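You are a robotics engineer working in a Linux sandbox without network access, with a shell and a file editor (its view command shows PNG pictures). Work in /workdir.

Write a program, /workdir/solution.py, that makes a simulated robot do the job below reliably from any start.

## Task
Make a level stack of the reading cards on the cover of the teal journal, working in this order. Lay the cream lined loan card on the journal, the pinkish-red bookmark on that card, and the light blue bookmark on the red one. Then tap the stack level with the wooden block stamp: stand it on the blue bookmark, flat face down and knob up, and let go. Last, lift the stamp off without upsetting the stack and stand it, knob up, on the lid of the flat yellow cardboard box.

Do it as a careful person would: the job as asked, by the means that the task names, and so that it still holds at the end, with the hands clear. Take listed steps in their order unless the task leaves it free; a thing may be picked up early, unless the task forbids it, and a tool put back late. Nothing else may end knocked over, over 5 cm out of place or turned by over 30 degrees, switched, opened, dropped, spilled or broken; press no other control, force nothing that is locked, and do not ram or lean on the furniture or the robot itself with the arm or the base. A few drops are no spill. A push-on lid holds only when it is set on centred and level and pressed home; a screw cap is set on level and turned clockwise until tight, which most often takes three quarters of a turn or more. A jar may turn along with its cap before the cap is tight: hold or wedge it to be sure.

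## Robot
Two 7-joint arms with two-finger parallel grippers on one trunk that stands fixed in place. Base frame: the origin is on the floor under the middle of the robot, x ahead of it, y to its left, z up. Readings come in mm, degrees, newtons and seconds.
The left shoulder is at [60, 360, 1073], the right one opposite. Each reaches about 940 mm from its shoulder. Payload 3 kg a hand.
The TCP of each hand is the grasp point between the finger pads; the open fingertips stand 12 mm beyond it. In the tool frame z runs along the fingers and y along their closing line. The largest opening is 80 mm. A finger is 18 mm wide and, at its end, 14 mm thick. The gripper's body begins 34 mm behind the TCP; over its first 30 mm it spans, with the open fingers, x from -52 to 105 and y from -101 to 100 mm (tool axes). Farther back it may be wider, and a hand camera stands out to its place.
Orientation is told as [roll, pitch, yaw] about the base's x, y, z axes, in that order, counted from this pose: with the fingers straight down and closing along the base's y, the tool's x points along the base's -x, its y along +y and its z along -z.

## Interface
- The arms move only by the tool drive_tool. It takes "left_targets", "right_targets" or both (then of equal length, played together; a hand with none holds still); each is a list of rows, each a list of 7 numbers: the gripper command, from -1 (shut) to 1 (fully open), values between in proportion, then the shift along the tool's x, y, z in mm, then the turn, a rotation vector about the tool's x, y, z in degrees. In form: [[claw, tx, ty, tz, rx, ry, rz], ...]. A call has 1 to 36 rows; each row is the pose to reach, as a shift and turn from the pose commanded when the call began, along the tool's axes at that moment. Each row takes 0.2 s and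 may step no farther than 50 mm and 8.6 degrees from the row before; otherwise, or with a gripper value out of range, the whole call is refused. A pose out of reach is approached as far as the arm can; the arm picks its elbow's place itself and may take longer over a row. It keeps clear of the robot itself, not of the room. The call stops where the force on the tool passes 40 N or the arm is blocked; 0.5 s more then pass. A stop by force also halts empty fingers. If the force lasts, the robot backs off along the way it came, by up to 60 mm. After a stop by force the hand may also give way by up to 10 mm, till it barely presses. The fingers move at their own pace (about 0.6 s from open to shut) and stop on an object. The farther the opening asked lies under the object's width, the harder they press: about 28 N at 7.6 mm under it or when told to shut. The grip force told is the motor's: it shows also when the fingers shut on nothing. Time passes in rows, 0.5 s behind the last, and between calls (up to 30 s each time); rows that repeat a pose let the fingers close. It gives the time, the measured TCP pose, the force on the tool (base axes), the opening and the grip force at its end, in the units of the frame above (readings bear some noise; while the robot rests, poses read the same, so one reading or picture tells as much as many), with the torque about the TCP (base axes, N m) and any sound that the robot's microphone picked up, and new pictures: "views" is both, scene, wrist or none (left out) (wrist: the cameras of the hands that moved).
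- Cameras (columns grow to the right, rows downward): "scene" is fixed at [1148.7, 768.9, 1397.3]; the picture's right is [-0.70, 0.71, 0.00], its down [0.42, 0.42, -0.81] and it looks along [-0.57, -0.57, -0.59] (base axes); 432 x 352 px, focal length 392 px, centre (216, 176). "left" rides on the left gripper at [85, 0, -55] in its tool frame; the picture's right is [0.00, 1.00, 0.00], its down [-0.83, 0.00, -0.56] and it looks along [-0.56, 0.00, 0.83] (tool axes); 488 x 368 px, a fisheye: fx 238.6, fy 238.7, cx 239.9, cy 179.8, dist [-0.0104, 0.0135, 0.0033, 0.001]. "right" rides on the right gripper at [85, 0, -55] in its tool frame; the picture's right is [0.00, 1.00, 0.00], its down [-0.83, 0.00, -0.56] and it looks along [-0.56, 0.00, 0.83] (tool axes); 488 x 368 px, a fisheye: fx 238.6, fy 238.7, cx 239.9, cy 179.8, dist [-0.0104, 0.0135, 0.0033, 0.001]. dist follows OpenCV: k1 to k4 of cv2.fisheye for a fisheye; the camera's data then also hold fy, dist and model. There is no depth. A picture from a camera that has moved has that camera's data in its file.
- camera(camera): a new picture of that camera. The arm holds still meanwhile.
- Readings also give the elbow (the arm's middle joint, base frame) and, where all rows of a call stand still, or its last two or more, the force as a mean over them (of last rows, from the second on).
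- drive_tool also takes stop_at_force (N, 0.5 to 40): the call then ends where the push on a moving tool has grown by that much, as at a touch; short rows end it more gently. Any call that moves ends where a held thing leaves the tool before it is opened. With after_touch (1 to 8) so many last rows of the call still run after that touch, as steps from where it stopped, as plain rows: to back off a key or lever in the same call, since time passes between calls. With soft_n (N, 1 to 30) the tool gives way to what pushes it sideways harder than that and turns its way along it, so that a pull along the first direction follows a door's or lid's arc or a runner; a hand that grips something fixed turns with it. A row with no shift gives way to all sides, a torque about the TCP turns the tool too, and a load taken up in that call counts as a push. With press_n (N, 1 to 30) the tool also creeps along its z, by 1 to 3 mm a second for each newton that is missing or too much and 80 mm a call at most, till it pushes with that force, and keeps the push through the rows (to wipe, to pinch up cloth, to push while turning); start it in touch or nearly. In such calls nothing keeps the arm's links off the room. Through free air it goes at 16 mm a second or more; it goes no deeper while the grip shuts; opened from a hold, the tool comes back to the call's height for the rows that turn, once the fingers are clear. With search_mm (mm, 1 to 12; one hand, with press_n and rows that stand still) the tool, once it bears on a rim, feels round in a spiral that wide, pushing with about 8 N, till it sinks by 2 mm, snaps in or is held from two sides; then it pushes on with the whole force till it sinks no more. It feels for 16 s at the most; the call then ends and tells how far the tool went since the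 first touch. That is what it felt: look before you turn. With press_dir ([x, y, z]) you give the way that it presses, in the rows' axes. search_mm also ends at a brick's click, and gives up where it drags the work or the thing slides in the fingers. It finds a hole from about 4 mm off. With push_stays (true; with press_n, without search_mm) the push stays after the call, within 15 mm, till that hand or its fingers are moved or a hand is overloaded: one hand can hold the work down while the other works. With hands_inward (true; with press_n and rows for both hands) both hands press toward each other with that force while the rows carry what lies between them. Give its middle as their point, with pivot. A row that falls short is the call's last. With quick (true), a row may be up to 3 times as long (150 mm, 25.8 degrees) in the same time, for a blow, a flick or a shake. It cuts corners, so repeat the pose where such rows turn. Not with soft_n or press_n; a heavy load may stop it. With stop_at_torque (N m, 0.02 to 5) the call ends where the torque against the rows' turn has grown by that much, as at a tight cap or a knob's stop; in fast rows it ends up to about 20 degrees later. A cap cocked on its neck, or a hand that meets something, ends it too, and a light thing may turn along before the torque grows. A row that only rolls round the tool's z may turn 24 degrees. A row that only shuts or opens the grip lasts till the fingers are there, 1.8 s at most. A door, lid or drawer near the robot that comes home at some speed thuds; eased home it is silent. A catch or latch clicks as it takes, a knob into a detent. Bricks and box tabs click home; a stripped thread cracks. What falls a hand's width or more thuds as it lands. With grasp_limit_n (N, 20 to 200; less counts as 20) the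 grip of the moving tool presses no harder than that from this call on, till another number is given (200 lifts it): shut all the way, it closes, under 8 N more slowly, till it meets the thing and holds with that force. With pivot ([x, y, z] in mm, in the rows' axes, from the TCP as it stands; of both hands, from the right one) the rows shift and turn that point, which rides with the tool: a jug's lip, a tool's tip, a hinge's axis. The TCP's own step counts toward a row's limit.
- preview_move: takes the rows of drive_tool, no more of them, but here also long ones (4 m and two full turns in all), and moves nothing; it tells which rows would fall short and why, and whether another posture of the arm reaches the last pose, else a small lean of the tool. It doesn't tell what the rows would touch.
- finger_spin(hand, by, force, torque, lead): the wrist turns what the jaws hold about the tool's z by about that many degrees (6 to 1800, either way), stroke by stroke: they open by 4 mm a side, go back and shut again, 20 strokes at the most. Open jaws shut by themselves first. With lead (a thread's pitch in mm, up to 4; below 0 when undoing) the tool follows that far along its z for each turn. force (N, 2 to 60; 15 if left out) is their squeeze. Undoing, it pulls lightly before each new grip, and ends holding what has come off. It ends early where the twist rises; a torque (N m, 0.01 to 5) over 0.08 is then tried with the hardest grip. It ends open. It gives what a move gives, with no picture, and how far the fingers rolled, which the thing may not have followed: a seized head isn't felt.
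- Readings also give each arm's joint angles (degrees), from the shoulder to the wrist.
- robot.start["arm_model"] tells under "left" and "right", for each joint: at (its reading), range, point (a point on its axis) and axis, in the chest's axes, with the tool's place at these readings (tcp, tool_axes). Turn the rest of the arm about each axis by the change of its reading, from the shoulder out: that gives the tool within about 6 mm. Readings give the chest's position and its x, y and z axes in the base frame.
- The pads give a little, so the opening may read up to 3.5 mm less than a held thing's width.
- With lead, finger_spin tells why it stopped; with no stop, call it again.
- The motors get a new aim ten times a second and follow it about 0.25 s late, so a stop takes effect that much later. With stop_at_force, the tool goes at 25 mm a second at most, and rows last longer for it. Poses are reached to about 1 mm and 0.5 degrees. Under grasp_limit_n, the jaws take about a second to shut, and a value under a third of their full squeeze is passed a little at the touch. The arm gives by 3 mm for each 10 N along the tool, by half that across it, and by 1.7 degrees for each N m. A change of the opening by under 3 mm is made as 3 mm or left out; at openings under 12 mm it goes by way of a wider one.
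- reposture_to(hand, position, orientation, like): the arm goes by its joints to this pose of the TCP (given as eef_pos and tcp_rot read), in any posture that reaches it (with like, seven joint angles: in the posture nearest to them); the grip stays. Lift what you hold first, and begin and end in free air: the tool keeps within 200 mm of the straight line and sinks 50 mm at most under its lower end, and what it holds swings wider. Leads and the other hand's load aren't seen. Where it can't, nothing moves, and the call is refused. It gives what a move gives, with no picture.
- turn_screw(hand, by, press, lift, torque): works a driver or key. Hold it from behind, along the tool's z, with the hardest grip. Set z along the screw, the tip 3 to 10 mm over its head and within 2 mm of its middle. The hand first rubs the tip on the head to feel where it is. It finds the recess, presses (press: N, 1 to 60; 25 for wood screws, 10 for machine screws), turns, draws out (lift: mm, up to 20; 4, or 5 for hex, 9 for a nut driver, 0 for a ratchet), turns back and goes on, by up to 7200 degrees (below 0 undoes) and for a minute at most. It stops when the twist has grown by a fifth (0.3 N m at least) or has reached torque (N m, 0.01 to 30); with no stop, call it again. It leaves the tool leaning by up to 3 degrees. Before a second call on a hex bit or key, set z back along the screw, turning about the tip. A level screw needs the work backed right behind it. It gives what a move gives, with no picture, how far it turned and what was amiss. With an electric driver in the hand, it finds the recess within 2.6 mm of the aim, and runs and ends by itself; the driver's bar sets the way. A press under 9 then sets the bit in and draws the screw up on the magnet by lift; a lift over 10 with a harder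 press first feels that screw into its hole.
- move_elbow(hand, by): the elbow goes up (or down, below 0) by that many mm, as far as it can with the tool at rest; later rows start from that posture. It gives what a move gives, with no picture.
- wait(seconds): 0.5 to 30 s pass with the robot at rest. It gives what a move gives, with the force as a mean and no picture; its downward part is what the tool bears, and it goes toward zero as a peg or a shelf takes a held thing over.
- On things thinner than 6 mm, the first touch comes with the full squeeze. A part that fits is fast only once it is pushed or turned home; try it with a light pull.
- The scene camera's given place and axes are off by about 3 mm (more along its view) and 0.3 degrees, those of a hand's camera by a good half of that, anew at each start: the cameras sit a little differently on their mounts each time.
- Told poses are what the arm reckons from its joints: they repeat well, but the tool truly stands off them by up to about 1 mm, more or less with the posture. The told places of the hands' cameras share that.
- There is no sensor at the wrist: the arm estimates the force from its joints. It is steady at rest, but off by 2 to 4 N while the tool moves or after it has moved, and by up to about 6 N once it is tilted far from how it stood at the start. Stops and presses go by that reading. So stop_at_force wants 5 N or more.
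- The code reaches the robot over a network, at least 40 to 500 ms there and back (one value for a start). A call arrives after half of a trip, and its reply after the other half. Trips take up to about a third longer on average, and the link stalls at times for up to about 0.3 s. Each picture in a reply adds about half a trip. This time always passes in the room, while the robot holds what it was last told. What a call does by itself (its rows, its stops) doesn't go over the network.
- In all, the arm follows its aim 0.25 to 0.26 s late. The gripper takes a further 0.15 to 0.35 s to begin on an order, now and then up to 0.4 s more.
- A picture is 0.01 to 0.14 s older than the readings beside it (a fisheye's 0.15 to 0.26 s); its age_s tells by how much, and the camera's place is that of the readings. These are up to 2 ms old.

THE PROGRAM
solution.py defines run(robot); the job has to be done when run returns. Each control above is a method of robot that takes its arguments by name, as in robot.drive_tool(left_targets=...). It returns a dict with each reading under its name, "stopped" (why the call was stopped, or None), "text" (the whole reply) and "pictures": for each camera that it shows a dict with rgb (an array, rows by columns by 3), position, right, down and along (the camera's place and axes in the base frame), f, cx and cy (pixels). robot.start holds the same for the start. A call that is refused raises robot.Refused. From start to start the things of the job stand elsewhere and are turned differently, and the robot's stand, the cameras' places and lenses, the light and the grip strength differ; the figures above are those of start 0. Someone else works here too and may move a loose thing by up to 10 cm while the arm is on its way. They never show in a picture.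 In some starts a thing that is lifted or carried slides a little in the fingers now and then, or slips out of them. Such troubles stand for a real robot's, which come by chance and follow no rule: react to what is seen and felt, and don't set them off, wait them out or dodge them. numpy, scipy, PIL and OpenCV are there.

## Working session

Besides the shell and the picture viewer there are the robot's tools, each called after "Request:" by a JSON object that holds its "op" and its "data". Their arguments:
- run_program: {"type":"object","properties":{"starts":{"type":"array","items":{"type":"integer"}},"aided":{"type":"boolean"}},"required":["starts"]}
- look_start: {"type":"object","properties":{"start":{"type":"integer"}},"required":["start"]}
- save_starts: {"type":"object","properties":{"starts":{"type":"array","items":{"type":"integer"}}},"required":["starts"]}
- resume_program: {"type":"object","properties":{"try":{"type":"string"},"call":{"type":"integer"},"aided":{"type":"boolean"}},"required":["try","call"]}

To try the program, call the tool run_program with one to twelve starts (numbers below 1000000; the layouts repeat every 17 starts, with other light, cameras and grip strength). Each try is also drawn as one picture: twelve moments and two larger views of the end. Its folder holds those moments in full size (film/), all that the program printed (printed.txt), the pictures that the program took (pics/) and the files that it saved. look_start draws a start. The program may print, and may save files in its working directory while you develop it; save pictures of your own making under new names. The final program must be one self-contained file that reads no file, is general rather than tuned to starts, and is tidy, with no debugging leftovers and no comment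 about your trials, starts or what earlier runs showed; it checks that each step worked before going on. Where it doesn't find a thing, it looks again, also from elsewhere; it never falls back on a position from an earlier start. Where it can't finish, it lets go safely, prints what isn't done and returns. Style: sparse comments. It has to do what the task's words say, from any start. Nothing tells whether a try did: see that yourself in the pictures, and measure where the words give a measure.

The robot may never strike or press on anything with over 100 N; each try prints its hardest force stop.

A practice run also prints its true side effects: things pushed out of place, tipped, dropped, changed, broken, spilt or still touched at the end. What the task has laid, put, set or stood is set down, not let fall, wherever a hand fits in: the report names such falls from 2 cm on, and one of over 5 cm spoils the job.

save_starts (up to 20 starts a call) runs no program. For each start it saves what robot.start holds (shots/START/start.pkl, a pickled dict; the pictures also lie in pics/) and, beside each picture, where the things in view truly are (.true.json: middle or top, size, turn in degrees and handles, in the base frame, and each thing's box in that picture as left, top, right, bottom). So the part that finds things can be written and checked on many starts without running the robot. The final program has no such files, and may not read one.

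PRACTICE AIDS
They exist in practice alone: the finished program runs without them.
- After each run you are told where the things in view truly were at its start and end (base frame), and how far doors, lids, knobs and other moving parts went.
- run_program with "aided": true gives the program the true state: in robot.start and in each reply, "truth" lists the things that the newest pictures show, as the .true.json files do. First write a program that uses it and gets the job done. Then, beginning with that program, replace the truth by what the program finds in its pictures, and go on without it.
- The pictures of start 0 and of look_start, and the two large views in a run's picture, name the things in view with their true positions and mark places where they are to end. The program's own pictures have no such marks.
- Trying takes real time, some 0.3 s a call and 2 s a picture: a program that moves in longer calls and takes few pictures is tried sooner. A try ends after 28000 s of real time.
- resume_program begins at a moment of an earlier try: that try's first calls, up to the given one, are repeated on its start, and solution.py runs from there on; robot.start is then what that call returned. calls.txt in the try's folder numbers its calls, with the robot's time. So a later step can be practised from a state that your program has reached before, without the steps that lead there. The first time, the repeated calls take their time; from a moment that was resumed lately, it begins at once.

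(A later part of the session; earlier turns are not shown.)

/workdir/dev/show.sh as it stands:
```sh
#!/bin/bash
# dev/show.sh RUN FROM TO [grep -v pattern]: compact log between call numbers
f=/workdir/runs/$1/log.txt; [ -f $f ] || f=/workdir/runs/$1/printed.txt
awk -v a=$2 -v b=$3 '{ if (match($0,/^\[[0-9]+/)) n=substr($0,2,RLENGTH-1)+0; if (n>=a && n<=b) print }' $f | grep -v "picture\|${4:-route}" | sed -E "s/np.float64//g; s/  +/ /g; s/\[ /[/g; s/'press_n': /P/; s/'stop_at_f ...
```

```bash
cd /workdir && ls && ls runs | tail -20 && wc -l src/*.py && cat dev/brief.sh && cat dev/build.sh
```

```text
dev
log.txt
pics
runs
shots
solution.py
src
start0
018_start2
018_start4
018_start5
019_start10
019_start11
019_start13
019_start14
019_start15
019_start2
019_start3
019_start5
019_start6
019_start7
019_start8
019_start9
020_start0
020_start10
020_start13
020_start3
020_start8
  168 src/a_base.py
  391 src/b_vision.py
  219 src/c_arm.py
  440 src/d_plan.py
  478 src/e_job.py
 1696 total
#!/bin/bash
# dev/brief.sh RUN FROM TO PATTERN
/workdir/dev/show.sh $1 $2 $3 | grep "EXPERIMENT\|Setback\|DONE\|\] plan\|$4" | sed -E "s/TRUTH seen \{'name': '(wooden |rubber |loan )?//; s/'centre': //; s/'//g; s/foot_top_z: //" | cut -c1-120
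#!/bin/bash
cd /workdir
if [ "$1" = final ]; then cat src/*.py | grep -v '#DBG$' > solution.py; else cat src/*.py dev/debug.py > solution.py; fi
python3 -m py_compile solution.py && wc -l solution.py; rm -rf __pycache__
```

```bash
cd /workdir && cat src/a_base.py src/b_vision.py
```

```text
"""Stack the loan card and two bookmarks on the journal, tap them with the stamp, stand the stamp on the box."""
from contextlib import suppress
from copy import deepcopy
from dataclasses import dataclass, replace
from functools import cached_property, partial
from itertools import combinations, product

import cv2
import numpy as np
from scipy import ndimage
from scipy.spatial.transform import Rotation

# Lengths are in mm and angles in degrees. Sizes: length, width, height.
FALLEN = 'fallen stamp'
SIZE = {'journal': (150, 112, 17.5), 'card': (127, 76, 0.8), 'red': (140, 36, 3), 'blue': (140, 36, 3),
        'box': (100, 75, 22), 'stamp': (56, 28, 73), FALLEN: (73, 56, 28)}
BLOCK, KNOB_HEIGHT, KNOB_RADIUS, NECK_RADIUS = np.array([56., 28, 21]), 60, 13, 7
FALLEN_KNOB = 23.5  # from the middle of a fallen stamp to its ball
HELD_GAP = {'card': (.3, 3), 'red': (31, 39), 'blue': (31, 39), 'stamp': (17, 29), FALLEN: (8, 32)}
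TIP, FINGER, WIDE = 12, 14, 80
BAD = 10  # the cost at which a move counts as impossible
UP = np.array([0., 0., 1.])
TOOL_DOWN = np.diag([-1., 1., -1.])


class Setback(Exception):
    """A step did not work out; it may be tried again after a fresh look."""


class Surprise(Exception):
    """A close look showed that another step is due than the one begun."""


def unit(angle):
    a = np.radians(angle)
    return np.stack([np.cos(a), np.sin(a), np.zeros_like(a)], -1)


def bearing(v):
    return np.degrees(np.arctan2(v[..., 1], v[..., 0]))


def wrap(angle, period=180):
    return (angle + period / 2) % period - period / 2


def norm(v):
    return np.linalg.norm(v, axis=-1)


def ramp(x, zero, one):
    return np.clip((x - zero) / (one - zero), 0, 1)


def corners(*spans):
    return np.array(list(product(*spans)), float)


def beyond(points, half):
    """The distance from a box round the origin, below zero inside it."""
    out = abs(points) - half
    return norm(np.maximum(out, 0)) + np.minimum(out.max(-1), 0)


def beyond_stamp(points):
    return np.minimum(beyond(points - BLOCK * UP / 2, BLOCK / 2),
                      norm(points - np.clip(points[..., 2:], BLOCK[2], KNOB_HEIGHT) * UP) - KNOB_RADIUS)


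def stamp_axes(angles):
    """The ways of the stamp's long side, short side and knob, given its yaw, tilt and roll."""
    return np.swapaxes(Rotation.from_euler('ZYZ', angles, degrees=True).as_matrix(), -1, -2)


def rim(size, step):
    """Points round a rectangle of this size, and their outward normals."""
    points, normals = [], []
    for axis, sign in product((0, 1), (-1, 1)):
        count = max(3, int(size[1 - axis] / step))
        side = np.zeros((count, 3))
        side[:, axis] = sign * size[axis] / 2
        side[:, 1 - axis] = np.linspace(-1, 1, count) * (size[1 - axis] / 2 - 3)
        points.append(side)
        normals.append(np.tile(sign * np.eye(3)[axis], (count, 1)))
    return np.vstack(points), np.vstack(normals)


@dataclass
class Thing:
    """A thing lying level: `at` is the middle of its underside, `yaw` the way of its long side."""
    name: str
    at: np.ndarray
    yaw: float

    @property
    def size(self):
        return np.array(SIZE[self.name], float)

    @property
    def axes(self):
        return np.array([unit(self.yaw), unit(self.yaw + 90), UP])

    @property
    def top(self):
        return self.at + self.size[2] * UP

    def world(self, local):
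        return self.at + np.asarray(local) @ self.axes

    def local(self, points):
        return (points - self.at) @ self.axes.T

    def place(self, poses):
        """Tool poses given in the thing's own axes, in the base frame."""
        poses = np.asarray(poses, float)
        return np.concatenate([self.world(poses[..., :3]), poses[..., 3:] + (self.yaw, 0, 0)], -1)

    def outline(self, step):
        return self.world(rim(self.size, step)[0])

    def distance(self, points):
        if self.name == 'stamp':
            return beyond_stamp(self.local(points))
        return beyond(self.local(points) - self.size * UP / 2, self.size / 2)

    def margin(self, points):
        """How far outside its outline the points are, seen from above."""
        return beyond(self.local(points)[..., :2], self.size[:2] / 2)

    def bears(self, other):
        return self.margin(other.at) < (8 if self.size[2] < 5 else -self.size[2] / 3)

    def overlaps(self, other):
        return self.margin(np.vstack([other.outline(6), other.at])).min() < 0

    def agrees(self, other, tolerance):
        return max(norm(self.at - other.at), abs(wrap(self.yaw - other.yaw))) < tolerance

    def toward(self, goal, share):
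        return Thing(self.name, self.at + share * (goal.at - self.at), self.yaw + share * wrap(goal.yaw - self.yaw))


@dataclass
class FallenStamp(Thing):
    """The stamp off its base: `at` is level with its lowest point, `yaw` the way that its knob leans."""
    tilt: float
    roll: float

    @classmethod
    def with_ball_at(cls, ball, yaw, tilt, roll):
        stamp = cls(FALLEN, np.zeros(3), yaw + 180 * (tilt < 0), abs(tilt), roll)
        return replace(stamp, at=ball - stamp.ball)

    @property
    def lean(self):
        return stamp_axes((0, self.tilt, self.roll))

    @property
    def ball(self):
        return self.world(self.stem(0))

    def stem(self, depth):
        """The point on its middle line this far from the ball, in its level axes."""
        block = (corners((-.5, .5), (-.5, .5), (0, 1)) * BLOCK - KNOB_HEIGHT * UP) @ self.lean
        return (FALLEN_KNOB, 0, max(KNOB_RADIUS, -block[:, 2].min())) - depth * self.lean[2]

    def distance(self, points):
        return beyond_stamp((self.local(points) - self.stem(0)) @ self.lean.T + KNOB_HEIGHT * UP)

# ---------------------------------------------------------------- seeing

def likeness(name, tint):
    """How much a colour is that of the named thing. Colours are log ratios against the desk's wood."""
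    light, rg, gb = np.moveaxis(tint, -1, 0)
    if name == 'desk':
        return ramp(abs(rg), .09, .05) * ramp(gb, -.15, -.10) * ramp(gb, .19, .13) * ramp(light, -.9, -.7)
    if name == 'bare':
        return likeness('desk', tint) * ramp(light, -.42, -.28)
    if name == 'stamp':
        return ramp(rg, -.08, -.04) * ramp(rg, .24, .17) * ramp(gb, -.16, -.09) * ramp(gb, .8, .62)
    if name == 'rubber':
        return ramp(rg, .25, .5)
    if name == 'card':
        return (ramp(rg + gb, -.14, -.23) * ramp(rg + gb, -.58, -.46) * ramp(rg, -.04, -.08)
                * ramp(gb, -.04, -.10) * ramp(light, -.25, -.05))
    if name == 'red':
        return ramp(rg - gb, .15, .35) * ramp(rg, 0, .08) * ramp(gb, -.05, -.15)
    if name == 'blue':
        return ramp(rg + gb, -.42, -.56) * ramp(rg - gb, -.2, -.08) * ramp(rg, -.1, -.18) * ramp(light, -.75, -.5)
    if name == 'box':
        return likeness('yellow', tint) * ramp(light, -.75, -.55) * ramp(gb, .95, .7)
    if name == 'glare':
        return ramp(rg, -.04, -.08) * ramp(rg, -.3, -.2) * ramp(light, -.25, -.05)
    if name == 'yellow':
        return ramp(gb - rg, .05, .15) * ramp(gb - 4.5 * rg, .2, .33) * ramp(rg, -.3, -.2) * ramp(light, -1.6, -1.3)
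    return ramp(rg, -.22, -.36) * ramp(gb - rg, .03, .15) * ramp(light, .1, -.1)


def read_pixels(image, pixels):
    flat = pixels.reshape(-1, 2).clip(-9, 9999).astype(np.float32)
    padded = np.pad(flat, ((0, -len(flat) % 1024), (0, 0))).reshape(-1, 1024, 2)
    values = cv2.remap(image, padded, None, cv2.INTER_LINEAR).reshape(-1, image.shape[2])
    return values[:len(flat)].reshape(*pixels.shape[:-1], -1)


class View:
    """One picture, with the hand that carries the camera and its load masked out."""

    def __init__(self, picture, tool=None, load=None):
        self.picture = picture
        self.eye = np.asarray(picture['position'], float)
        self.axes = np.array([picture['right'], picture['down'], picture['along']], float)
        log = np.log(cv2.GaussianBlur(np.asarray(picture['rgb'], np.float32), (0, 0), 0.6) + 8)
        self.tint = np.dstack([log.mean(2), log[..., 0] - log[..., 1], log[..., 1] - log[..., 2],
                               self.free_pixels(log.shape[:2], tool, load)]).astype(np.float32)
        tint, seen = self.sample(ground(540, 860, -700, 700, 760, 6))
        wood = seen & (abs(tint[..., 1] - .15) < .11) & (abs(tint[..., 2] - .25) < .19)
        self.tint[..., :3] -= np.median(tint[wood], 0) if wood.sum() > 40 else (5.1, .15, .25)

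    def free_pixels(self, shape, tool, load):
        free = np.ones(shape, np.uint8)
        if tool is None:
            return free
        rows, cols = np.indices(shape)
        free[np.hypot(cols - self.picture['cx'], rows - self.picture['cy']) > 1.05 * self.picture['f']] = 0
        free[rows > self.picture['cy'] + 0.5 * self.picture['f']] = 0
        at, frame, gap = tool
        parts = [at + corners((-12, 12), side * (gap / 2 + np.array(y)), z) @ frame.T
                 for side in (-1, 1) for y, z in (((-1, 16), (-16, 14)), ((0, 30), (-40, -6)))]
        for part in parts + ([] if load is None else [load]):
            free *= self.outside(part)
        return cv2.erode(free, np.ones((3, 3), np.uint8))

    def outside(self, points):
        hull = cv2.convexHull(self.pixels(points).clip(-2000, 2000).astype(np.int32))
        return cv2.fillConvexPoly(np.ones(np.shape(self.picture['rgb'])[:2], np.uint8), hull, 0)

    def without(self, points):
        view = deepcopy(self)
        view.tint[..., 3] *= self.outside(points)
        return view

    def pixels(self, points):
        camera = self.picture
        local = (points - self.eye) @ self.axes.T
        if camera.get('model') == 'fisheye':
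            radius = np.maximum(norm(local[..., :2]), 1e-6)
            angle = np.arctan2(radius, local[..., 2])
            scale = angle * np.polyval([*camera['dist'][::-1], 1], angle ** 2) / radius
        else:
            scale = 1 / np.maximum(local[..., 2], 1e-3)
        focal = camera['f'], camera.get('fy', camera['f'])
        return local[..., :2] * scale[..., None] * focal + (camera['cx'] - .5, camera['cy'] - .5)

    def sample(self, points):
        """The colours seen at these points, and whether they are in view at all."""
        values = read_pixels(self.tint, self.pixels(points))
        return values[..., :3], values[..., 3] > .99

    @cached_property
    def edges(self):
        """Each pixel's edge direction as a doubled angle; its length nears one where it stands out locally."""
        across, down = (cv2.Sobel(self.tint[..., :3], -1, *order) * (1, 1.5, 1.5) for order in ((1, 0), (0, 1)))
        squared = ((down - 1j * across) ** 2).sum(2)
        field = cv2.GaussianBlur(np.dstack([squared.real, squared.imag]), (0, 0), .8)
        usual = .15 * cv2.GaussianBlur(abs(squared), (0, 0), 3) + np.median(abs(squared))
        return (field / (norm(field) + usual + 1e-9)[..., None]).astype(np.float32)

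    def along_edges(self, points, directions):
        """How well edges in the picture run along these directions at these points, from -1 to 1."""
        pixels = self.pixels(points)
        way = ((self.pixels(points + directions) - pixels) @ (1, 1j)) ** 2
        return (read_pixels(self.edges, pixels) @ (1, -1j) * way).real / (abs(way) + 1e-9)

    def passes(self, points, centres):
        """How far the lines of sight to the points (centre, point, 3) pass from the centres."""
        return norm(np.cross((centres - self.eye)[:, None], points - self.eye)) / norm(points - self.eye)

    def weight(self, points):
        return (300 / np.maximum(norm(points - self.eye), 150)) ** 2


def ground(x0, x1, y0, y1, z, step):
    x, y = np.meshgrid(np.arange(x0, x1, step), np.arange(y0, y1, step), indexing='ij')
    return np.dstack([x, y, np.full(x.shape, z)]).astype(float)


def square(middle, reach):
    return np.repeat(middle[:2], 2) + (-reach, reach, -reach, reach)


def blend(views, points, measure):
    """A measure of colour averaged over the views, nearer ones counting more, and where any view sees."""
    total = weights = 0
    for view in views:
        tint, seen = view.sample(points)
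        weight = seen * view.weight(points)
        total, weights = total + weight * measure(tint), weights + weight
    return total / np.maximum(weights, 1e-6), weights > 0


def desk_level(views):
    """The height at which the views agree best on the pattern of the desk's top."""
    def agreement(z):
        points = ground(560, 820, -600, 600, z, 4)
        total = squares = 0
        for view in views:
            tint, seen = view.sample(points)
            fine = (cv2.GaussianBlur(tint, (0, 0), .7) - cv2.GaussianBlur(tint, (0, 0), 2)) * (1, 3, 3)
            fine = np.tanh(fine / .05) * ndimage.binary_erosion(seen, iterations=4)[..., None]
            total, squares = total + fine, squares + fine ** 2
        return (total ** 2).sum() / squares.sum()
    rough = max(np.arange(680., 841, 8), key=agreement)
    return max(rough + np.arange(-6, 7), key=agreement)


def find_edge(views, level):
    """The desk's front edge as a point on it and the heading that leads in from it, or None."""
    origin, step, width, front_face = np.array([560., 0, level]), 3, 5, 4
    inward, along = np.arange(-200, 201, step), np.arange(-600, 601, 15)
    best, edge = .25, None
    for angle in np.arange(-16, 16.1, .5):
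        points = origin + inward[:, None, None] * unit(angle) + along[None, :, None] * unit(angle + 90)
        wood, seen = blend(views, points, lambda tint: likeness('desk', tint))
        mean = ndimage.uniform_filter1d(wood, width, 0)
        seen = ndimage.minimum_filter1d(seen, width, 0)
        both = seen[width:] & seen[:-width]
        rise = ((mean[width:] - mean[:-width]) * both).sum(1) / np.maximum(both.sum(1), len(along) / 4)
        if rise.max() > best:
            depth = inward[rise.argmax()] + step * width / 2 + front_face
            best, edge = rise.max(), (origin + depth * unit(angle), angle)
    dbg('edge', best, edge)  #DBG
    return edge


def face_likeness(name, tint):
    """The thing's own colour, or less surely one that may lie over it."""
    covers = {'journal': ('card', 'red', 'blue'), 'box': ('glare',)}.get(name, ())
    return np.max([likeness(name, tint)] + [.6 * likeness(cover, tint) for cover in covers], 0)


def outline_likeness(name, tint):
    if name == 'journal':
        return np.maximum(likeness(name, tint), .6 * (1 - likeness('stamp', tint)))
    return np.maximum(face_likeness(name, tint), likeness('yellow' if name == 'box' else name, tint))


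def fit_outline(views, thing, roll=0):
    """Move the thing, rolled up onto a long edge by this much, onto its outline in the views.
    Also gives the share of the outline that agrees."""
    border, outward = rim(thing.size, 6)
    turn = Rotation.from_euler('x', roll, degrees=True)
    border = turn.apply(border)
    border[:, 2] -= border[:, 2].min()
    share, step, width = 0, .5, 5
    for reach in (10, 7, 6):
        offsets = np.arange(-reach - step * width, reach + step * width + .1, step)
        rows, shifts, weights, visible, slack = [], [], [], [], []
        points, normals = thing.world(border), outward @ thing.axes
        for view in views:
            far_side = ((view.eye - points) * normals).sum(1) < 0
            edge = points + np.where(far_side | (thing.size[2] < 5), thing.size[2], 0)[:, None] * UP
            tint, seen = view.sample(edge[:, None] + normals[:, None] * offsets[:, None])
            mean = ndimage.uniform_filter1d(outline_likeness(thing.name, tint), width, 1)
            drop = (mean[:, :-width] - mean[:, width:])[:, width // 2:-(width // 2)]
            peak = drop.max(1)
            crest = np.maximum(drop - .8 * peak[:, None], 0) + 1e-9
            places = (offsets[:-width] + step * width / 2)[width // 2:-(width // 2)]
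            shifts.append((crest * places).sum(1) / crest.sum(1))
            slack.append(1 + norm(edge - view.eye) / 100 + thing.size[2] / 15)
            face_on = not roll or thing.local(view.eye) @ turn.apply(UP) > .3 * norm(view.eye - thing.at)
            visible.append(seen.all(1) * view.weight(edge) * face_on)
            weights.append(visible[-1] * (peak > .25))
            rows.append(np.column_stack([normals[:, :2], np.cross(points - thing.at, normals)[:, 2] / 50]))
        rows, shifts, weights = np.vstack(rows), np.concatenate(shifts), np.concatenate(weights)
        change = np.zeros(3)
        for scale in (reach, reach / 2, 1.5, 1.5):
            robust = rows.T * weights / (1 + ((shifts - rows @ change) / scale) ** 2) ** 2
            change = np.linalg.solve(robust @ rows + .02 * np.eye(3), robust @ shifts)
        thing = Thing(thing.name, thing.at + (*change[:2], 0), thing.yaw + np.degrees(change[2] / 50))
        agreeing = weights * (abs(shifts - rows @ change) < np.concatenate(slack))
        covered = (np.sum(visible, 0) > 0).mean()
        share = agreeing.sum() / max(np.sum(visible), 1e-6) * ramp(covered, .15, .4)
    return thing, share


def guess_flat(views, name, window, level, expected):
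    """The likeliest places by colour alone, and the expected one, each with a score."""
    length, width, height = SIZE[name]
    step, ring = 3, 9
    half = int(np.hypot(length, width) / 2 / step) + 5
    points = ground(*(window + half * step * np.array([-1, 1, -1, 1])), level + height, step)
    like, seen = blend(views, points, lambda tint: face_likeness(name, tint))
    cells = np.mgrid[-half:half + 1, -half:half + 1].transpose(1, 2, 0) * step

    def mean_under(mask):
        kernel = (mask / mask.sum()).astype(np.float32)
        total, part = (cv2.matchTemplate(a.astype(np.float32), kernel, cv2.TM_CCORR) for a in (like, seen))
        return total / (.75 * part + .25)

    def around(thing, mm, degrees):
        return (abs(wrap(yaws - thing.yaw)) < degrees)[:, None, None] & (norm(places - thing.at) < mm)
    places, yaws, scores = points[half:-half, half:-half] - height * UP, np.arange(0, 180, 6), []
    for yaw in yaws:
        out = np.maximum(abs(cells @ unit(yaw)[:2]) - length / 2, abs(cells @ unit(yaw + 90)[:2]) - width / 2)
        scores.append(mean_under(out < -1) - mean_under((out > 2) & (out < 2 + ring)))
    scores = np.array(scores)
    if expected:
        yield scores[around(expected, 6, 6)].max(initial=0) + .12, expected
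    for _ in range(3):
        turn, row, column = np.unravel_index(scores.argmax(), scores.shape)
        guess = Thing(name, places[row, column], yaws[turn])
        yield scores.max(), guess
        scores[around(guess, length / 2, 45)] = 0


def match_flat(views, name, window, level, expected, rolls=(0,)):
    best, match = .53, None
    for (score, guess), roll in product(guess_flat(views, name, window, level, expected), rolls):
        score += abs(roll) / 400
        if score > .42:
            thing, share = fit_outline(views, guess, roll)
            dbg('flat', name, round(float(score), 2), round(float(share), 2), thing.at.round(1), round(thing.yaw, 1), roll or '')  #DBG
            if np.sqrt(score) * share > best:
                best, match = np.sqrt(score) * share, thing
    return match


def find_flat(views, name, window, level, expected=None, roll=0):
    """The flat thing that lies at this level somewhere in the window (x0, x1, y0, y1), or None.
    Glare may spoil some of the views, so two single ones that agree will also do."""
    thing = match_flat(views, name, window, level, expected, {roll, -roll})
    if thing or roll or len(views) == 1:
        return thing
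    singles = [(view, match_flat([view], name, window, level, expected)) for view in views]
    for (view, one), (other_view, other) in combinations(singles, 2):
        if one and other and one.agrees(other, 8):
            return fit_outline([view, other_view], one)[0]
    return None


def spine_side(views, journal):
    """The views without the open side of the journal, where the rise of the cover hides a card."""
    halves = [journal.world(corners(np.linspace(-75, 75, 16), side * np.linspace(5, 85, 17), journal.size[2:]))
              for side in (-1, 1)]
    hidden = min(halves, key=lambda half: blend(views, half, lambda tint: likeness('card', tint))[0].mean())
    return [view.without(hidden) for view in views]


def knob_fit(view, ball, axes, with_neck=True):
    """Evidence in one view for the stamp's ball and neck in each pose, and its weight."""
    axis, ray = axes[:, None, 2], (ball - view.eye)[:, None] / norm(ball - view.eye)[:, None, None]
    across = np.cross(axis, ray)
    across /= norm(across)[..., None] + 1e-9
    angles = np.radians(np.linspace(-140, 140, 17))[:, None]
    outward = np.sin(angles) * across + np.cos(angles) * np.cross(ray, across)
    agreement = view.along_edges(ball[:, None] + KNOB_RADIUS * outward, np.cross(ray, outward))
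    used, inner = np.ones(agreement.shape), ball[:, None] + .7 * KNOB_RADIUS * outward[:, ::2]
    if with_neck:
        sides, depths = corners((-NECK_RADIUS, NECK_RADIUS), (33, 27, 21, 15)).T[..., None]
        stem = ball[:, None] - depths * axis
        neck = stem + sides * across
        agreement = np.hstack([agreement, view.along_edges(neck, axis)])
        used, inner = np.hstack([used, view.passes(neck, ball) > KNOB_RADIUS]), np.hstack([inner, stem[:, :3]])
    tint, seen = view.sample(inner)
    fit = np.average(agreement, 1, used) - .5 * (1 - likeness('stamp', tint).mean(1))
    return fit, seen.all(1) * view.weight(ball)


def block_fit(view, ball, axes):
    """The same for the edges and faces of the stamp's block."""
    edges = np.array([((BLOCK - UP) / 2 * (one + other + share * np.cross(one, other)) + (11 - KNOB_HEIGHT) * UP, one, other)
                      for one, other in combinations(np.vstack([np.eye(3), -np.eye(3)]), 2)
                      for share in np.linspace(-.85, .85, int(abs(np.cross(one, other)) @ BLOCK / 6))])
    points, normals = ball[:, None] + edges[:, 0] @ axes, edges[:, 1:] @ axes[:, None]
    facing = ((view.eye - points)[:, :, None] * normals).sum(3) > .25 * norm(view.eye - points)[..., None]
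    used = facing.any(2)
    for depth, radius in ((0, KNOB_RADIUS), (18, NECK_RADIUS), (29, NECK_RADIUS)):
        used &= view.passes(points, ball - depth * axes[:, 2]) > radius + 1
    agreement = view.along_edges(points, np.cross(normals[:, :, 0], normals[:, :, 1]))
    tint, seen = view.sample(points[:, :, None] - 6 * normals[:, :, ::-1])
    colour = np.where(edges[:, 1:, 2] < 0, likeness('rubber', tint), likeness('stamp', tint))
    fit = (agreement * used).sum(1) / (used.sum(1) + 1) - .5 * (1 - np.average(colour, (1, 2), facing))
    return fit, (seen.mean((1, 2)) > .6) * view.weight(ball)


def find_stamp(views, balls, possible=None):
    """The best fit of the stamp with its ball near one of these points: its score, and the ball's place with
    the stamp's yaw, tilt and roll. It stands, unless a test is given for the poses in which it may have fallen."""
    def over_views(fit, tries):
        total, weights = np.zeros((2, len(tries)))
        axes = stamp_axes(tries[:, 3:])
        for view in views:
            near = view.sample(tries[:, :3])[1] & (view.weight(tries[:, :3]) > .3)
            if near.any():
                value, weight = fit(view, tries[near, :3], axes[near])
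                total[near] += value * weight
                weights[near] += weight
        return total / (weights + .15)

    def best_of(tries, changes, count, fits=(knob_fit, block_fit)):
        tries = np.unique((tries[:, None] + corners(*changes)).reshape(-1, 6), axis=0)
        if fallen and knob_fit in fits:
            tries = tries[possible(tries)]
        scores = np.hstack([np.mean([over_views(fit, tries[i:i + 5000]) for fit in fits], 0)
                            for i in range(0, len(tries), 5000)] + [[]])
        return tries[np.argsort(-scores)[:count]], scores.max(initial=0)
    fallen, same = possible is not None, [(0,)]
    if len(balls):
        balls = balls[blend(views, balls, lambda tint: likeness('stamp', tint))[0] > .5]
    tries = best_of(np.pad(balls, ((0, 0), (0, 3))), same * 6, 1000 if fallen else 200,
                    [partial(knob_fit, with_neck=not fallen)])[0]
    if fallen:
        tries = best_of(tries, same * 3 + [range(0, 360, 15), range(15, 121, 15)] + same, 1000, [knob_fit])[0]
    tries = best_of(tries, same * 5 + [range(0, 180, 15 if fallen else 10)], 12)[0]
    for step, count in ((2, 12),) * fallen + ((2, 6), (1, 3), (1, 1), (.5, 1)):
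        tries, score = best_of(tries, [sorted({-size * step, 0, size * step}) for size in
                                       ((1, 1, 1, 2, 2, 2) if fallen else (1, 1, 0, 0, 0, 2))], count)
    dbg('fallen stamp' if fallen else 'stamp', round(score, 2), tries.ravel().round(1))  #DBG
    return score, tries.ravel()


class Clutter:
    """How high the other things on the desk may be: space through which bare desk is seen is empty."""
    WINDOW, STEP, KNOWN, TALL = (420, 1140, -900, 900), 6, 150, 360

    def __init__(self, views, level, edge, things):
        self.level = level
        base = ground(*self.WINDOW, level, self.STEP)
        inside = (base - edge[0]) @ unit(edge[1])
        rises = np.arange(0, self.KNOWN, self.STEP)
        height = np.full(inside.shape, self.TALL)
        height[inside < 10] = 0
        for rise in rises:
            open_cells = height == self.TALL
            points = base[open_cells] + rise * UP
            votes = np.zeros(len(points))
            for view in views:
                tint, seen = view.sample(points)
                hits = view.eye + (points - view.eye) * (view.eye[2] - level) / (view.eye[2] - level - rise)
                bare = likeness('bare', tint)
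                for thing in things:
                    if thing.size[2] < 5:
                        bare[thing.distance(hits) < 8] = 1
                votes += seen * bare * ((hits - edge[0]) @ unit(edge[1]) > 0)
            height[open_cells] = np.where(votes > 1.3, rise, self.TALL)
        for thing in things:
            height[thing.distance(base + UP) < 13] = 0
        self.height = ndimage.grey_opening(height, size=(2, 2))
        rises = np.arange(0, self.TALL + 60, self.STEP)
        from_tall = self.STEP * ndimage.distance_transform_edt(self.height < self.TALL)
        overhang = 55 * ramp(rises, 60, 120) * (rises < self.TALL)
        solid = (self.height[..., None] > rises) | (from_tall[..., None] < overhang)
        self.field = ((ndimage.distance_transform_edt(~solid) - ndimage.distance_transform_edt(solid) - .5)
                      * self.STEP).astype(np.float32)

    def distance(self, points):
        cells = (points - (self.WINDOW[0], self.WINDOW[2], self.level)) / self.STEP
        return ndimage.map_coordinates(self.field, np.moveaxis(cells, -1, 0), order=1, mode='nearest')
```

```bash
cd /workdir && cat src/c_arm.py && sed -n 1,200p src/d_plan.py
```

```text
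# ---------------------------------------------------------------- moving

def frames(poses):
    """Tool axes of poses (x, y, z, yaw, pitch, roll): turned by yaw from straight down, then with the
    fingers swung forward by pitch and to the left by roll."""
    yaw, pitch, roll = np.reshape(poses, (-1, 6)).T[3:]
    spin = Rotation.from_rotvec(np.outer(yaw, UP), degrees=True)
    swing = Rotation.from_rotvec(np.column_stack([roll, -pitch, 0 * yaw]), degrees=True)
    return ((spin * swing).as_matrix() @ TOOL_DOWN).reshape(*np.shape(poses)[:-1], 3, 3)


def tool_points(poses, points):
    return poses[..., None, :3] + points @ np.swapaxes(frames(poses), -1, -2)


def shifted(poses, by):
    return poses + np.asarray(by) @ np.eye(3, 6)


def raised(poses, by):
    return shifted(poses, by * UP)


def backed(poses, by):
    return shifted(poses, -by * frames(poses)[..., 2])


def filled(keys, count):
    """Paths through key poses (..., key, 6), with `count` poses on each leg."""
    keys = np.asarray(keys)
    legs = np.linspace(keys[..., :-1, :], keys[..., 1:, :], count, endpoint=False, axis=-2)
    return np.concatenate([legs.reshape(*keys.shape[:-2], -1, 6), keys[..., -1:, :]], -2)


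def penalty(room, enough, scale=BAD):
    """Zero with enough room, `scale` with none."""
    return scale * np.maximum(1 - room / enough, 0) ** 2


class Arm:
    def __init__(self, robot, side):
        self.robot, self.side = robot, side
        self.mirror = 1 if side == 'left' else -1
        model = robot.start['arm_model'][side]
        chest, axes = np.array(robot.start['chest position']), np.array(robot.start['chest axes'])
        self.zero, (self.low, self.high) = np.array(model['at']), np.array(model['range']).T
        self.pivots, self.tcp = chest + np.array(model['point']) @ axes, chest + np.array(model['tcp']) @ axes
        self.axes = np.array(model['axis']) @ axes
        self.axes /= norm(self.axes)[:, None]
        self.tool = Rotation.from_matrix((np.array(model['tool_axes']) @ axes).T).as_matrix()
        self.shoulder = self.pivots[0]
        self.home = np.array([420, 570 * self.mirror, 1060, 0, 0, 0.])
        self.opening, self.held, self.grip, self.load = WIDE, None, None, np.zeros((0, 3))
        self.slips = []
        self.read(robot.start, 0)

    def read(self, reply, near_yaw):
        self.joints = np.array(reply[f'{self.side}_joint angles'], float)
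        self.gap = reply[f'{self.side}_finger_gap']
        turn = Rotation.from_euler('xyz', reply[f'{self.side}_tcp_rot'], degrees=True)
        yaw = 2 * np.degrees(np.arctan2(*turn.as_quat()[2:]))
        roll, pitch, _ = (Rotation.from_rotvec(-yaw * UP, degrees=True) * turn).as_rotvec(degrees=True)
        self.pose = np.array([*reply[f'{self.side}_eef_pos'], near_yaw + wrap(yaw - near_yaw, 360), -pitch, roll])

    def forward(self, joints):
        angles = np.radians(joints - self.zero)[..., None, None]
        cross = np.cross(np.eye(3), self.axes[:, None])
        turns = np.eye(3) + np.sin(angles) * cross + (1 - np.cos(angles)) * (cross @ cross)
        turn, shift, pivots, axes = np.tile(np.eye(3), (len(joints), 1, 1)), 0, [], []
        for i in range(7):
            pivots.append(turn @ self.pivots[i] + shift)
            axes.append(turn @ self.axes[i])
            turn = turn @ turns[:, i]
            shift = pivots[-1] - turn @ self.pivots[i]
        return turn @ self.tcp + shift, turn @ self.tool, np.stack(pivots, 1), np.stack(axes, 1)

    def solve(self, poses, joints, rounds):
        """Joint angles for the poses by least motion from the given ones, the miss, and the joints' places."""
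        wanted = frames(poses)
        joints = np.broadcast_to(joints, (len(poses), 7))
        for left in range(rounds, -1, -1):
            tcp, frame, pivots, axes = self.forward(joints)
            error = np.hstack([(poses[:, :3] - tcp) / 300,
                               Rotation.from_matrix(wanted @ np.swapaxes(frame, 1, 2)).as_rotvec()])
            miss = 300 * norm(error)
            if not left or miss.max() < .3:
                return joints, miss, pivots
            effect = np.concatenate([np.cross(axes, tcp[:, None] - pivots) / 300, axes], 2)
            damped = np.swapaxes(effect, 1, 2) @ effect + 4e-4 * np.eye(6)
            step = np.degrees(effect @ np.linalg.solve(damped, error[..., None]))[..., 0]
            joints = np.clip(joints + step / np.maximum(1, abs(step).max(1, keepdims=True) / 20), self.low, self.high)

    def trace(self, paths, joints):
        """Follow paths (path, step, 6): the joint angles, how awkward they are, and the joints' places."""
        steps = []
        for poses in np.swapaxes(paths, 0, 1):
            steps.append(self.solve(poses, joints, 5 if steps else 25))
            joints = steps[-1][0]
        joints, miss, pivots = (np.stack(part, 1) for part in zip(*steps))
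        strain = (penalty(np.minimum(joints - self.low, self.high - joints).min(-1), 20)
                  + penalty(joints[..., 3] - 27, 35, 6) + penalty(abs(joints[..., 5]), 14, 4)
                  + 6 * ramp(abs(joints[..., 2]), 35, 85) ** 2 + 2 * BAD * ramp(miss, 1, 4) + miss / 5)
        return joints, strain, pivots

    def usual_joints(self, poses):
        heading = bearing(poses[..., :3] - self.shoulder)
        joints = np.zeros((*heading.shape, 7)) + (0, 25, 0, 110, 0, 45, 0)
        joints[..., 0], joints[..., 6] = -self.mirror * heading, self.mirror * (poses[..., 3] - heading)
        return joints

    def unwound(self, poses):
        """The poses with their yaw brought into the wrist's range."""
        middle = bearing(poses[..., :3] - self.shoulder) + self.mirror * (self.low[6] + self.high[6]) / 2
        poses = np.array(poses)
        poses[..., 3] = middle + wrap(poses[..., 3] - middle, 360)
        return poses

    def onward(self, poses):
        """The poses of a path, turned by whole turns so that it starts near the present yaw."""
        poses = np.array(poses)
        poses[..., 3] -= 360 * round((poses.flat[3] - self.pose[3]) / 360)
        return poses

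    def is_at(self, pose, mm=15, degrees=8):
        return norm(self.pose[:3] - pose[:3]) < mm and norm(self.pose[3:] - pose[3:]) < degrees

    def drive(self, *keys, step=30., turn=6., rest=0, **options):
        """Move through the key poses. False if the robot stopped on the way."""
        poses, pressing = [self.pose], 'press_n' in options
        for key in keys:
            change = key - poses[-1]
            count = int(max(norm(change[:3]) / step, norm(change[3:]) / turn)) + 1
            poses += list(np.linspace(poses[-1], key, count + 1)[1:])
        poses = np.array(poses[1:] + poses[-1:] * rest)
        for part in np.array_split(poses, -(-len(poses) // 22)):
            frame = frames(self.pose)
            if pressing:
                part[:, 2], options['press_dir'] = self.pose[2], (-UP @ frame).tolist()
            rows = np.column_stack([np.full(len(part), 2 * self.opening / WIDE - 1),
                                    (part[:, :3] - self.pose[:3]) @ frame,
                                    Rotation.from_matrix(frame.T @ frames(part)).as_rotvec(degrees=True)])
            yaw = (self.pose[3] + part[-1, 3]) / 2
            reply = self.robot.drive_tool(**{f'{self.side}_targets': rows.tolist()}, **options)
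            self.read(reply, yaw)
            dbg_drive(self, part, options, reply)  #DBG
            if self.held and self.gap < HELD_GAP[self.held][0]:
                name, self.held, self.load = self.held, None, np.zeros((0, 3))
                self.slips.append(self.pose[:2])
                raise Setback(f'the {name} slipped from the fingers')
            if reply['stopped']:
                return False
            if not self.is_at(part[-1], 30 if pressing else 10, 6):
                raise Setback(f'the {self.side} arm fell short')
        return True

    def move(self, *keys, **options):
        if not self.drive(*keys, **options):
            raise Setback(f'the {self.side} arm met something')

    def creep(self, *keys, step=5., force=6, near=0.):
        """Move gently. A stop counts as a touch when it comes this near the end, or twice in one place."""
        for key in keys:
            while True:
                before = self.pose
                if self.drive(key, step=step, turn=3, stop_at_force=force):
                    break
                if norm(self.pose[:3] - key[:3]) < near or norm(self.pose - before) < 1.5:
                    return False
        return True

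    def touch(self, pose, above=6, below=6):
        """Go down until the tool bears on something. Gives the height of that over the pose, or None."""
        if (self.creep(raised(pose, above))
                and self.creep(raised(pose, -below), step=1.5, force=5, near=below + 1.5)):
            return None
        return self.pose[2] - pose[2]

    def open(self, opening):
        if opening > self.opening:
            self.held, self.load = None, np.zeros((0, 3))
        if opening != self.opening:
            self.opening = opening
            self.drive(self.pose, rest=4)

    def take(self, thing, grip=None):
        """Shut the fingers on the thing, which has to be between them."""
        self.open(0)
        least, most = HELD_GAP[thing.name]
        if not least <= self.gap <= most:
            raise Setback(f'the fingers missed the {thing.name}')
        self.held, self.grip = thing.name, grip
        height = BLOCK[2] if thing.name == 'stamp' else thing.size[2]
        outline = thing.outline(18)
        self.load = (np.vstack([outline, outline + height * UP]) - self.pose[:3]) @ frames(self.pose)

    def reposture(self, pose, joints):
        turn = Rotation.from_matrix(frames(pose) @ TOOL_DOWN).as_euler('xyz', degrees=True)
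        reply = self.robot.reposture_to(hand=self.side, position=pose[:3].tolist(), orientation=turn.tolist(),
                                        like=np.clip(joints, self.low, self.high).tolist())
        self.read(reply, pose[3])
        dbg(self.side, 'reposture', self.pose.round(1), self.joints.round(), 'like', joints.round(), reply['stopped'])  #DBG
        if reply['stopped']:
            raise Setback(f'the {self.side} arm met something')

    def relax(self, pose):
        """Take the usual posture at this pose in free air, unless the arm is near it already."""
        usual = self.solve(pose[None], self.usual_joints(pose), 30)[0][0]
        if abs(self.joints - usual).max() > 25:
            self.reposture(pose, usual)

    def look(self):
        picture = self.robot.camera(camera=self.side)['pictures'][self.side]
        dbg_picture(self, picture)  #DBG
        return self.view(picture, tool_points(self.pose, self.load) if self.held else None)

    def view(self, picture, load=None):
        return View(picture, (self.pose[:3], frames(self.pose), self.gap), load)


# ---------------------------------------------------------------- planning

STACK = ('journal', 'card', 'red', 'blue')
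BOOKMARKS, STAMPS = ('red', 'blue'), ('stamp', FALLEN)
BOTTOM_UP = ('box', *STACK, *STAMPS)
BASES = ('journal', 'box')
HOVER, CARRY, OVERHANG = 70, 20, 42
OPENING = {'red': 52, 'blue': 52, 'stamp': 60, FALLEN: 42}
# Spheres (x, y, z, radius) round the gripper's body, its camera and the wrist, in the tool's axes.
BODY = np.array([(0, y, -54, 22) for y in range(-80, 81, 32)] + [(0, y, -80, 30) for y in range(-72, 73, 36)]
                + [(-36, 0, -52, 20), (-36, 0, -80, 20), (55, 0, -70, 14), (90, -12, -58, 22), (90, 12, -58, 22),
                   (0, 65, -125, 35), (0, 0, -130, 60), (0, 0, -190, 55), (0, 0, -245, 55)], float)


def finger_points(opening):
    return np.array([(x, side * (opening / 2 + y), z) for side in (-1, 1) for x in (-9, 0, 9)
                     for y, z in ((0, TIP), (FINGER, TIP), (FINGER, -5), (25, -22))], float)


def fingertips(poses, opening):
    return tool_points(poses, finger_points(opening)[1::4])


def tip_grips(places, height, yaws, pitches):
    """Poses in a thing's axes with the lowest edge of the fingertips at this height, and what each costs."""
    grips = corners(places, (0,), (height,), yaws, pitches, (0,))
    costs = abs(grips[:, 0]) / 20 + abs(grips[:, 4]) / 5
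    return shifted(backed(grips, TIP), np.outer(9 * abs(np.sin(np.radians(grips[:, 4]))), UP)), costs


def holding_grips(thing):
    if thing.name in BOOKMARKS:
        return tip_grips((-40, -20, 0, 20, 40), 0, (0, 180), (-15, 0, 15))
    if thing.name == 'stamp':
        grips = corners((0,), (0,), (KNOB_HEIGHT,), range(0, 360, 15), (-50, -40, -30, -15, 0, 15, 30, 40, 50), (0,))
        return grips, abs(grips[:, 4]) / 20
    # Where to hold a fallen stamp: ball, neck, block and the block's ends; how turned, how deep, at what cost.
    holds = [(thing.stem(0), (-35, 0, 35), (10, 6), 0), (thing.stem(24), (0,), (10, 6), 1), (thing.stem(49), (0,), (10, -7), 2)]
    holds += [(thing.stem(49) + side * thing.lean[0], (90,), (6, -7), 3) for side in (-26, 26)]
    grips, costs = [], []
    for point, yaws, reaches, cost in holds:
        for reach, extra in zip(reaches, (0, 6)):
            if thing.distance(thing.world(point - (reach - 5) * UP)) < 0:
                grips.append(shifted(tip_grips((0,), -reach, np.ravel([yaws, np.add(yaws, 180)]), (-25, -12, 0, 12, 25))[0], point))
                costs.append(cost + extra + abs(grips[-1][:, 4]) / 8)
    grips = np.vstack(grips)
    parts = np.vstack([BODY, np.pad(finger_points(OPENING[FALLEN]), ((0, 0), (0, 1)))])
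    free = (thing.distance(tool_points(thing.place(grips), parts[:, :3])) - parts[:, 3]).min(1) > 3
    return grips, np.where(free, np.hstack(costs), np.inf)


def righting_grips(fallen, pitch):
    """One hold on the knob, in the axes of the stamp while it lies and once it is swung near enough upright."""
    lying = (*fallen.stem(0) + UP, 0, pitch, 0)
    return backed(np.array([lying, (0, 0, KNOB_HEIGHT, -90, pitch + min(fallen.tilt, 90), 0)]), 4)


def card_grip(side, slope, lift):
    """The pose in the card's axes that holds its near end, sloping down to a far end this much lifted."""
    length, angle = SIZE['card'][0], np.radians(slope)
    at = np.array([length / 2, 0, lift]) + (length - TIP) * np.array([-np.cos(angle), 0, np.sin(angle)])
    return np.array([*at, 90 * side, 0, side * (slope - 90)])


def card_keys(side):
    """Key poses in the card's axes: to take it at the desk's edge, to raise it, and to lay it down."""
    grip, steep = card_grip(side, 0, .9), card_grip(side, 45, 0)
    take = [shifted(steep, (-70, 0, 120)), backed(grip, 38), grip]
    lift = [grip, card_grip(side, 16, 3), card_grip(side, 32, 5), card_grip(side, 32, SIZE['journal'][2] + CARRY)]
    lower_tip = tool_points(steep, np.array([[0, side * (WIDE / 2 + FINGER), TIP]]))[0]
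    steep = shifted(steep, (2 - SIZE['card'][0] / 2, 0, 3) - lower_tip)
    lay = [card_grip(side, 32, CARRY), card_grip(side, 32, 1.5), steep, shifted(steep, (-25, 0, 0)),
           shifted(steep, (-35, 0, 70))]
    return np.array(take), np.array(lift), shifted(np.array(lay), (-4, 0, 0))


def drag_paths(thing, goal, grips, count):
    """Poses that drag a flat thing to the goal. It lags in a turn, so they turn further than it has to."""
    turn = wrap(goal.yaw - thing.yaw)
    turn += turn / 5 + np.clip(turn / 2, -4, 4)
    return np.stack([Thing(thing.name, thing.toward(goal, share).at, thing.yaw + share * turn).place(grips)
                     for share in np.linspace(0, 1, count)], -2)


@dataclass
class Plan:
    cost: float
    arm: Arm
    grip: np.ndarray
    goal: Thing
    opening: float


def cheapest(plans):
    return min((plan for plan in plans if np.isfinite(plan.cost)), key=lambda plan: plan.cost, default=None)


class Desk:
    """What is known of the desk and the things on it, and what moves among them cost."""

    def __init__(self, level, edge):
        self.level, (self.edge, self.heading) = level, edge
        self.things, self.clutter, self.mishaps = {}, None, []

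    def map_clutter(self, views):
        self.clutter = Clutter(views, self.level, (self.edge, self.heading), self.things.values())

    def inside(self, points):
        return (points - self.edge) @ unit(self.heading)

    def room(self, points, *skipped):
        distances = [thing.distance(points) for name, thing in self.things.items() if name not in skipped]
        return np.min(distances or [np.full(points.shape[:-1], np.inf)], 0)

    def beneath(self, thing):
        lower = [self.things[name] for name in BOTTOM_UP[:BOTTOM_UP.index(thing.name)] if name in self.things]
        return [other for other in lower if other.bears(thing) and thing.name != 'journal']

    def props(self, thing):
        """The things on whose rim this one may be leaning."""
        return [other for other in map(self.things.get, BASES)
                if other and other.margin(thing.outline(6)).min() < 4 and not other.bears(thing)]

    def riders(self, name):
        """The things that lie across this one on the journal, the topmost first."""
        thing, *later = map(self.things.get, BOTTOM_UP[BOTTOM_UP.index(name):])
        if thing is None or thing.at[2] < self.level + 8:
            return []
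        return [other for other in later[::-1] if other and thing.overlaps(other)]

    def buried(self, name):
        return any(self.things[name].bears(rider) for rider in self.riders(name))

    def floor(self, points, reach=0):
        """The height of the desk under the points, or of what lies flat on it within this reach."""
        heights = np.full(points.shape[:-1], self.level)
        for thing in self.things.values():
            if thing.name not in STAMPS:
                heights = np.maximum(heights, thing.top[2] * (thing.margin(points) < reach))
        return heights

    def could_rest(self, poses):
        """Whether a stamp in these poses has its ball or its block down on something, and neither inside it."""
        ball = poses[:, :3]
        block = ball - (KNOB_HEIGHT - BLOCK[2] / 2) * stamp_axes(poses[:, 3:])[:, 2]
        over_edge = self.inside(ball) < 0
        return (((ball[:, 2] > self.floor(ball, -5) + 9) | over_edge) & (block[:, 2] > self.floor(block, -5) + 8)
                & ((ball[:, 2] < self.floor(ball, 13) + 17) | (block[:, 2] < self.floor(block) + 34))
                & (self.inside(block) > -10))

    def recognise_stamp(self, views, window):
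        """Look for the stamp standing, and for a fallen one near where it was or where something went wrong."""
        def remoteness(points):
            return np.min([norm((points - place[:3])[..., :2]) for place in [known.at, *self.mishaps]], 0)
        known, close = self.things.get('stamp') or self.things.get(FALLEN), len(views) == 1
        grid = ground(*window, self.level, 2 if close else 3)
        grid = grid[self.clutter.distance(grid + KNOB_HEIGHT * UP) > KNOB_RADIUS]
        grid[:, 2] = self.floor(grid)
        score, pose = find_stamp(views, grid[self.inside(grid) > 0] + KNOB_HEIGHT * UP)
        if known and score:
            score -= .08 * ramp(remoteness(pose[:3]), 130, 230)
        stamp = Thing('stamp', pose[:3] - KNOB_HEIGHT * UP, pose[5]) if score > (.4 if close else .35) else None
        if known and score < .55:
            grid = grid[remoteness(grid) < 170][::1 + close]
            other, pose = find_stamp(views, np.vstack([grid + rise * UP for rise in range(-7, 70, 5)]), self.could_rest)
            confirms = other and known.name == FALLEN and norm(pose[:3] - known.ball) < 12
            if other > max(1.3 * score, .51 - .1 * confirms if close else .3):
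                ball, (yaw, tilt, roll) = pose[:3], pose[3:]
                stamp = FallenStamp.with_ball_at(ball, yaw, tilt, roll)
                if stamp.tilt < 17:
                    stamp = Thing('stamp', np.array([*ball[:2], self.floor(ball)]), yaw + roll)
                elif abs(stamp.at[2] - self.floor(stamp.at)) < 7:
                    stamp.at[2] = self.floor(stamp.at)
        if stamp is None:
            return False
        if known and known.name == stamp.name == 'stamp':
            stamp.yaw = known.yaw + wrap(stamp.yaw - known.yaw)
            if close and norm(stamp.at - known.at) < 13:
                # A low view tells little about how far off it stands.
                sight = views[0].eye - stamp.top
                stamp.at[:2] = known.toward(stamp, (sight[2] / norm(sight)) ** 2).at[:2]
        if known:
            del self.things[known.name]
        self.things[stamp.name] = stamp
        return True

    def recognise(self, name, views, window):
        """Look for the thing in the window and on what it may lie on. What lies on the journal moves with it."""
        def find(window, level, roll=0):
            partly_hidden = name == 'card' and level > self.level + 8 and 'journal' in self.things
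            thing = find_flat(spine_side(views, self.things['journal']) if partly_hidden else views,
                              name, window, level, known, roll)
            return thing if thing and (not roll or self.props(thing)) else None
        if name in STAMPS:
            return self.recognise_stamp(views, window)
        known = self.things.get(name)
        if 'stamp' in self.things:
            stamp = self.things['stamp']
```

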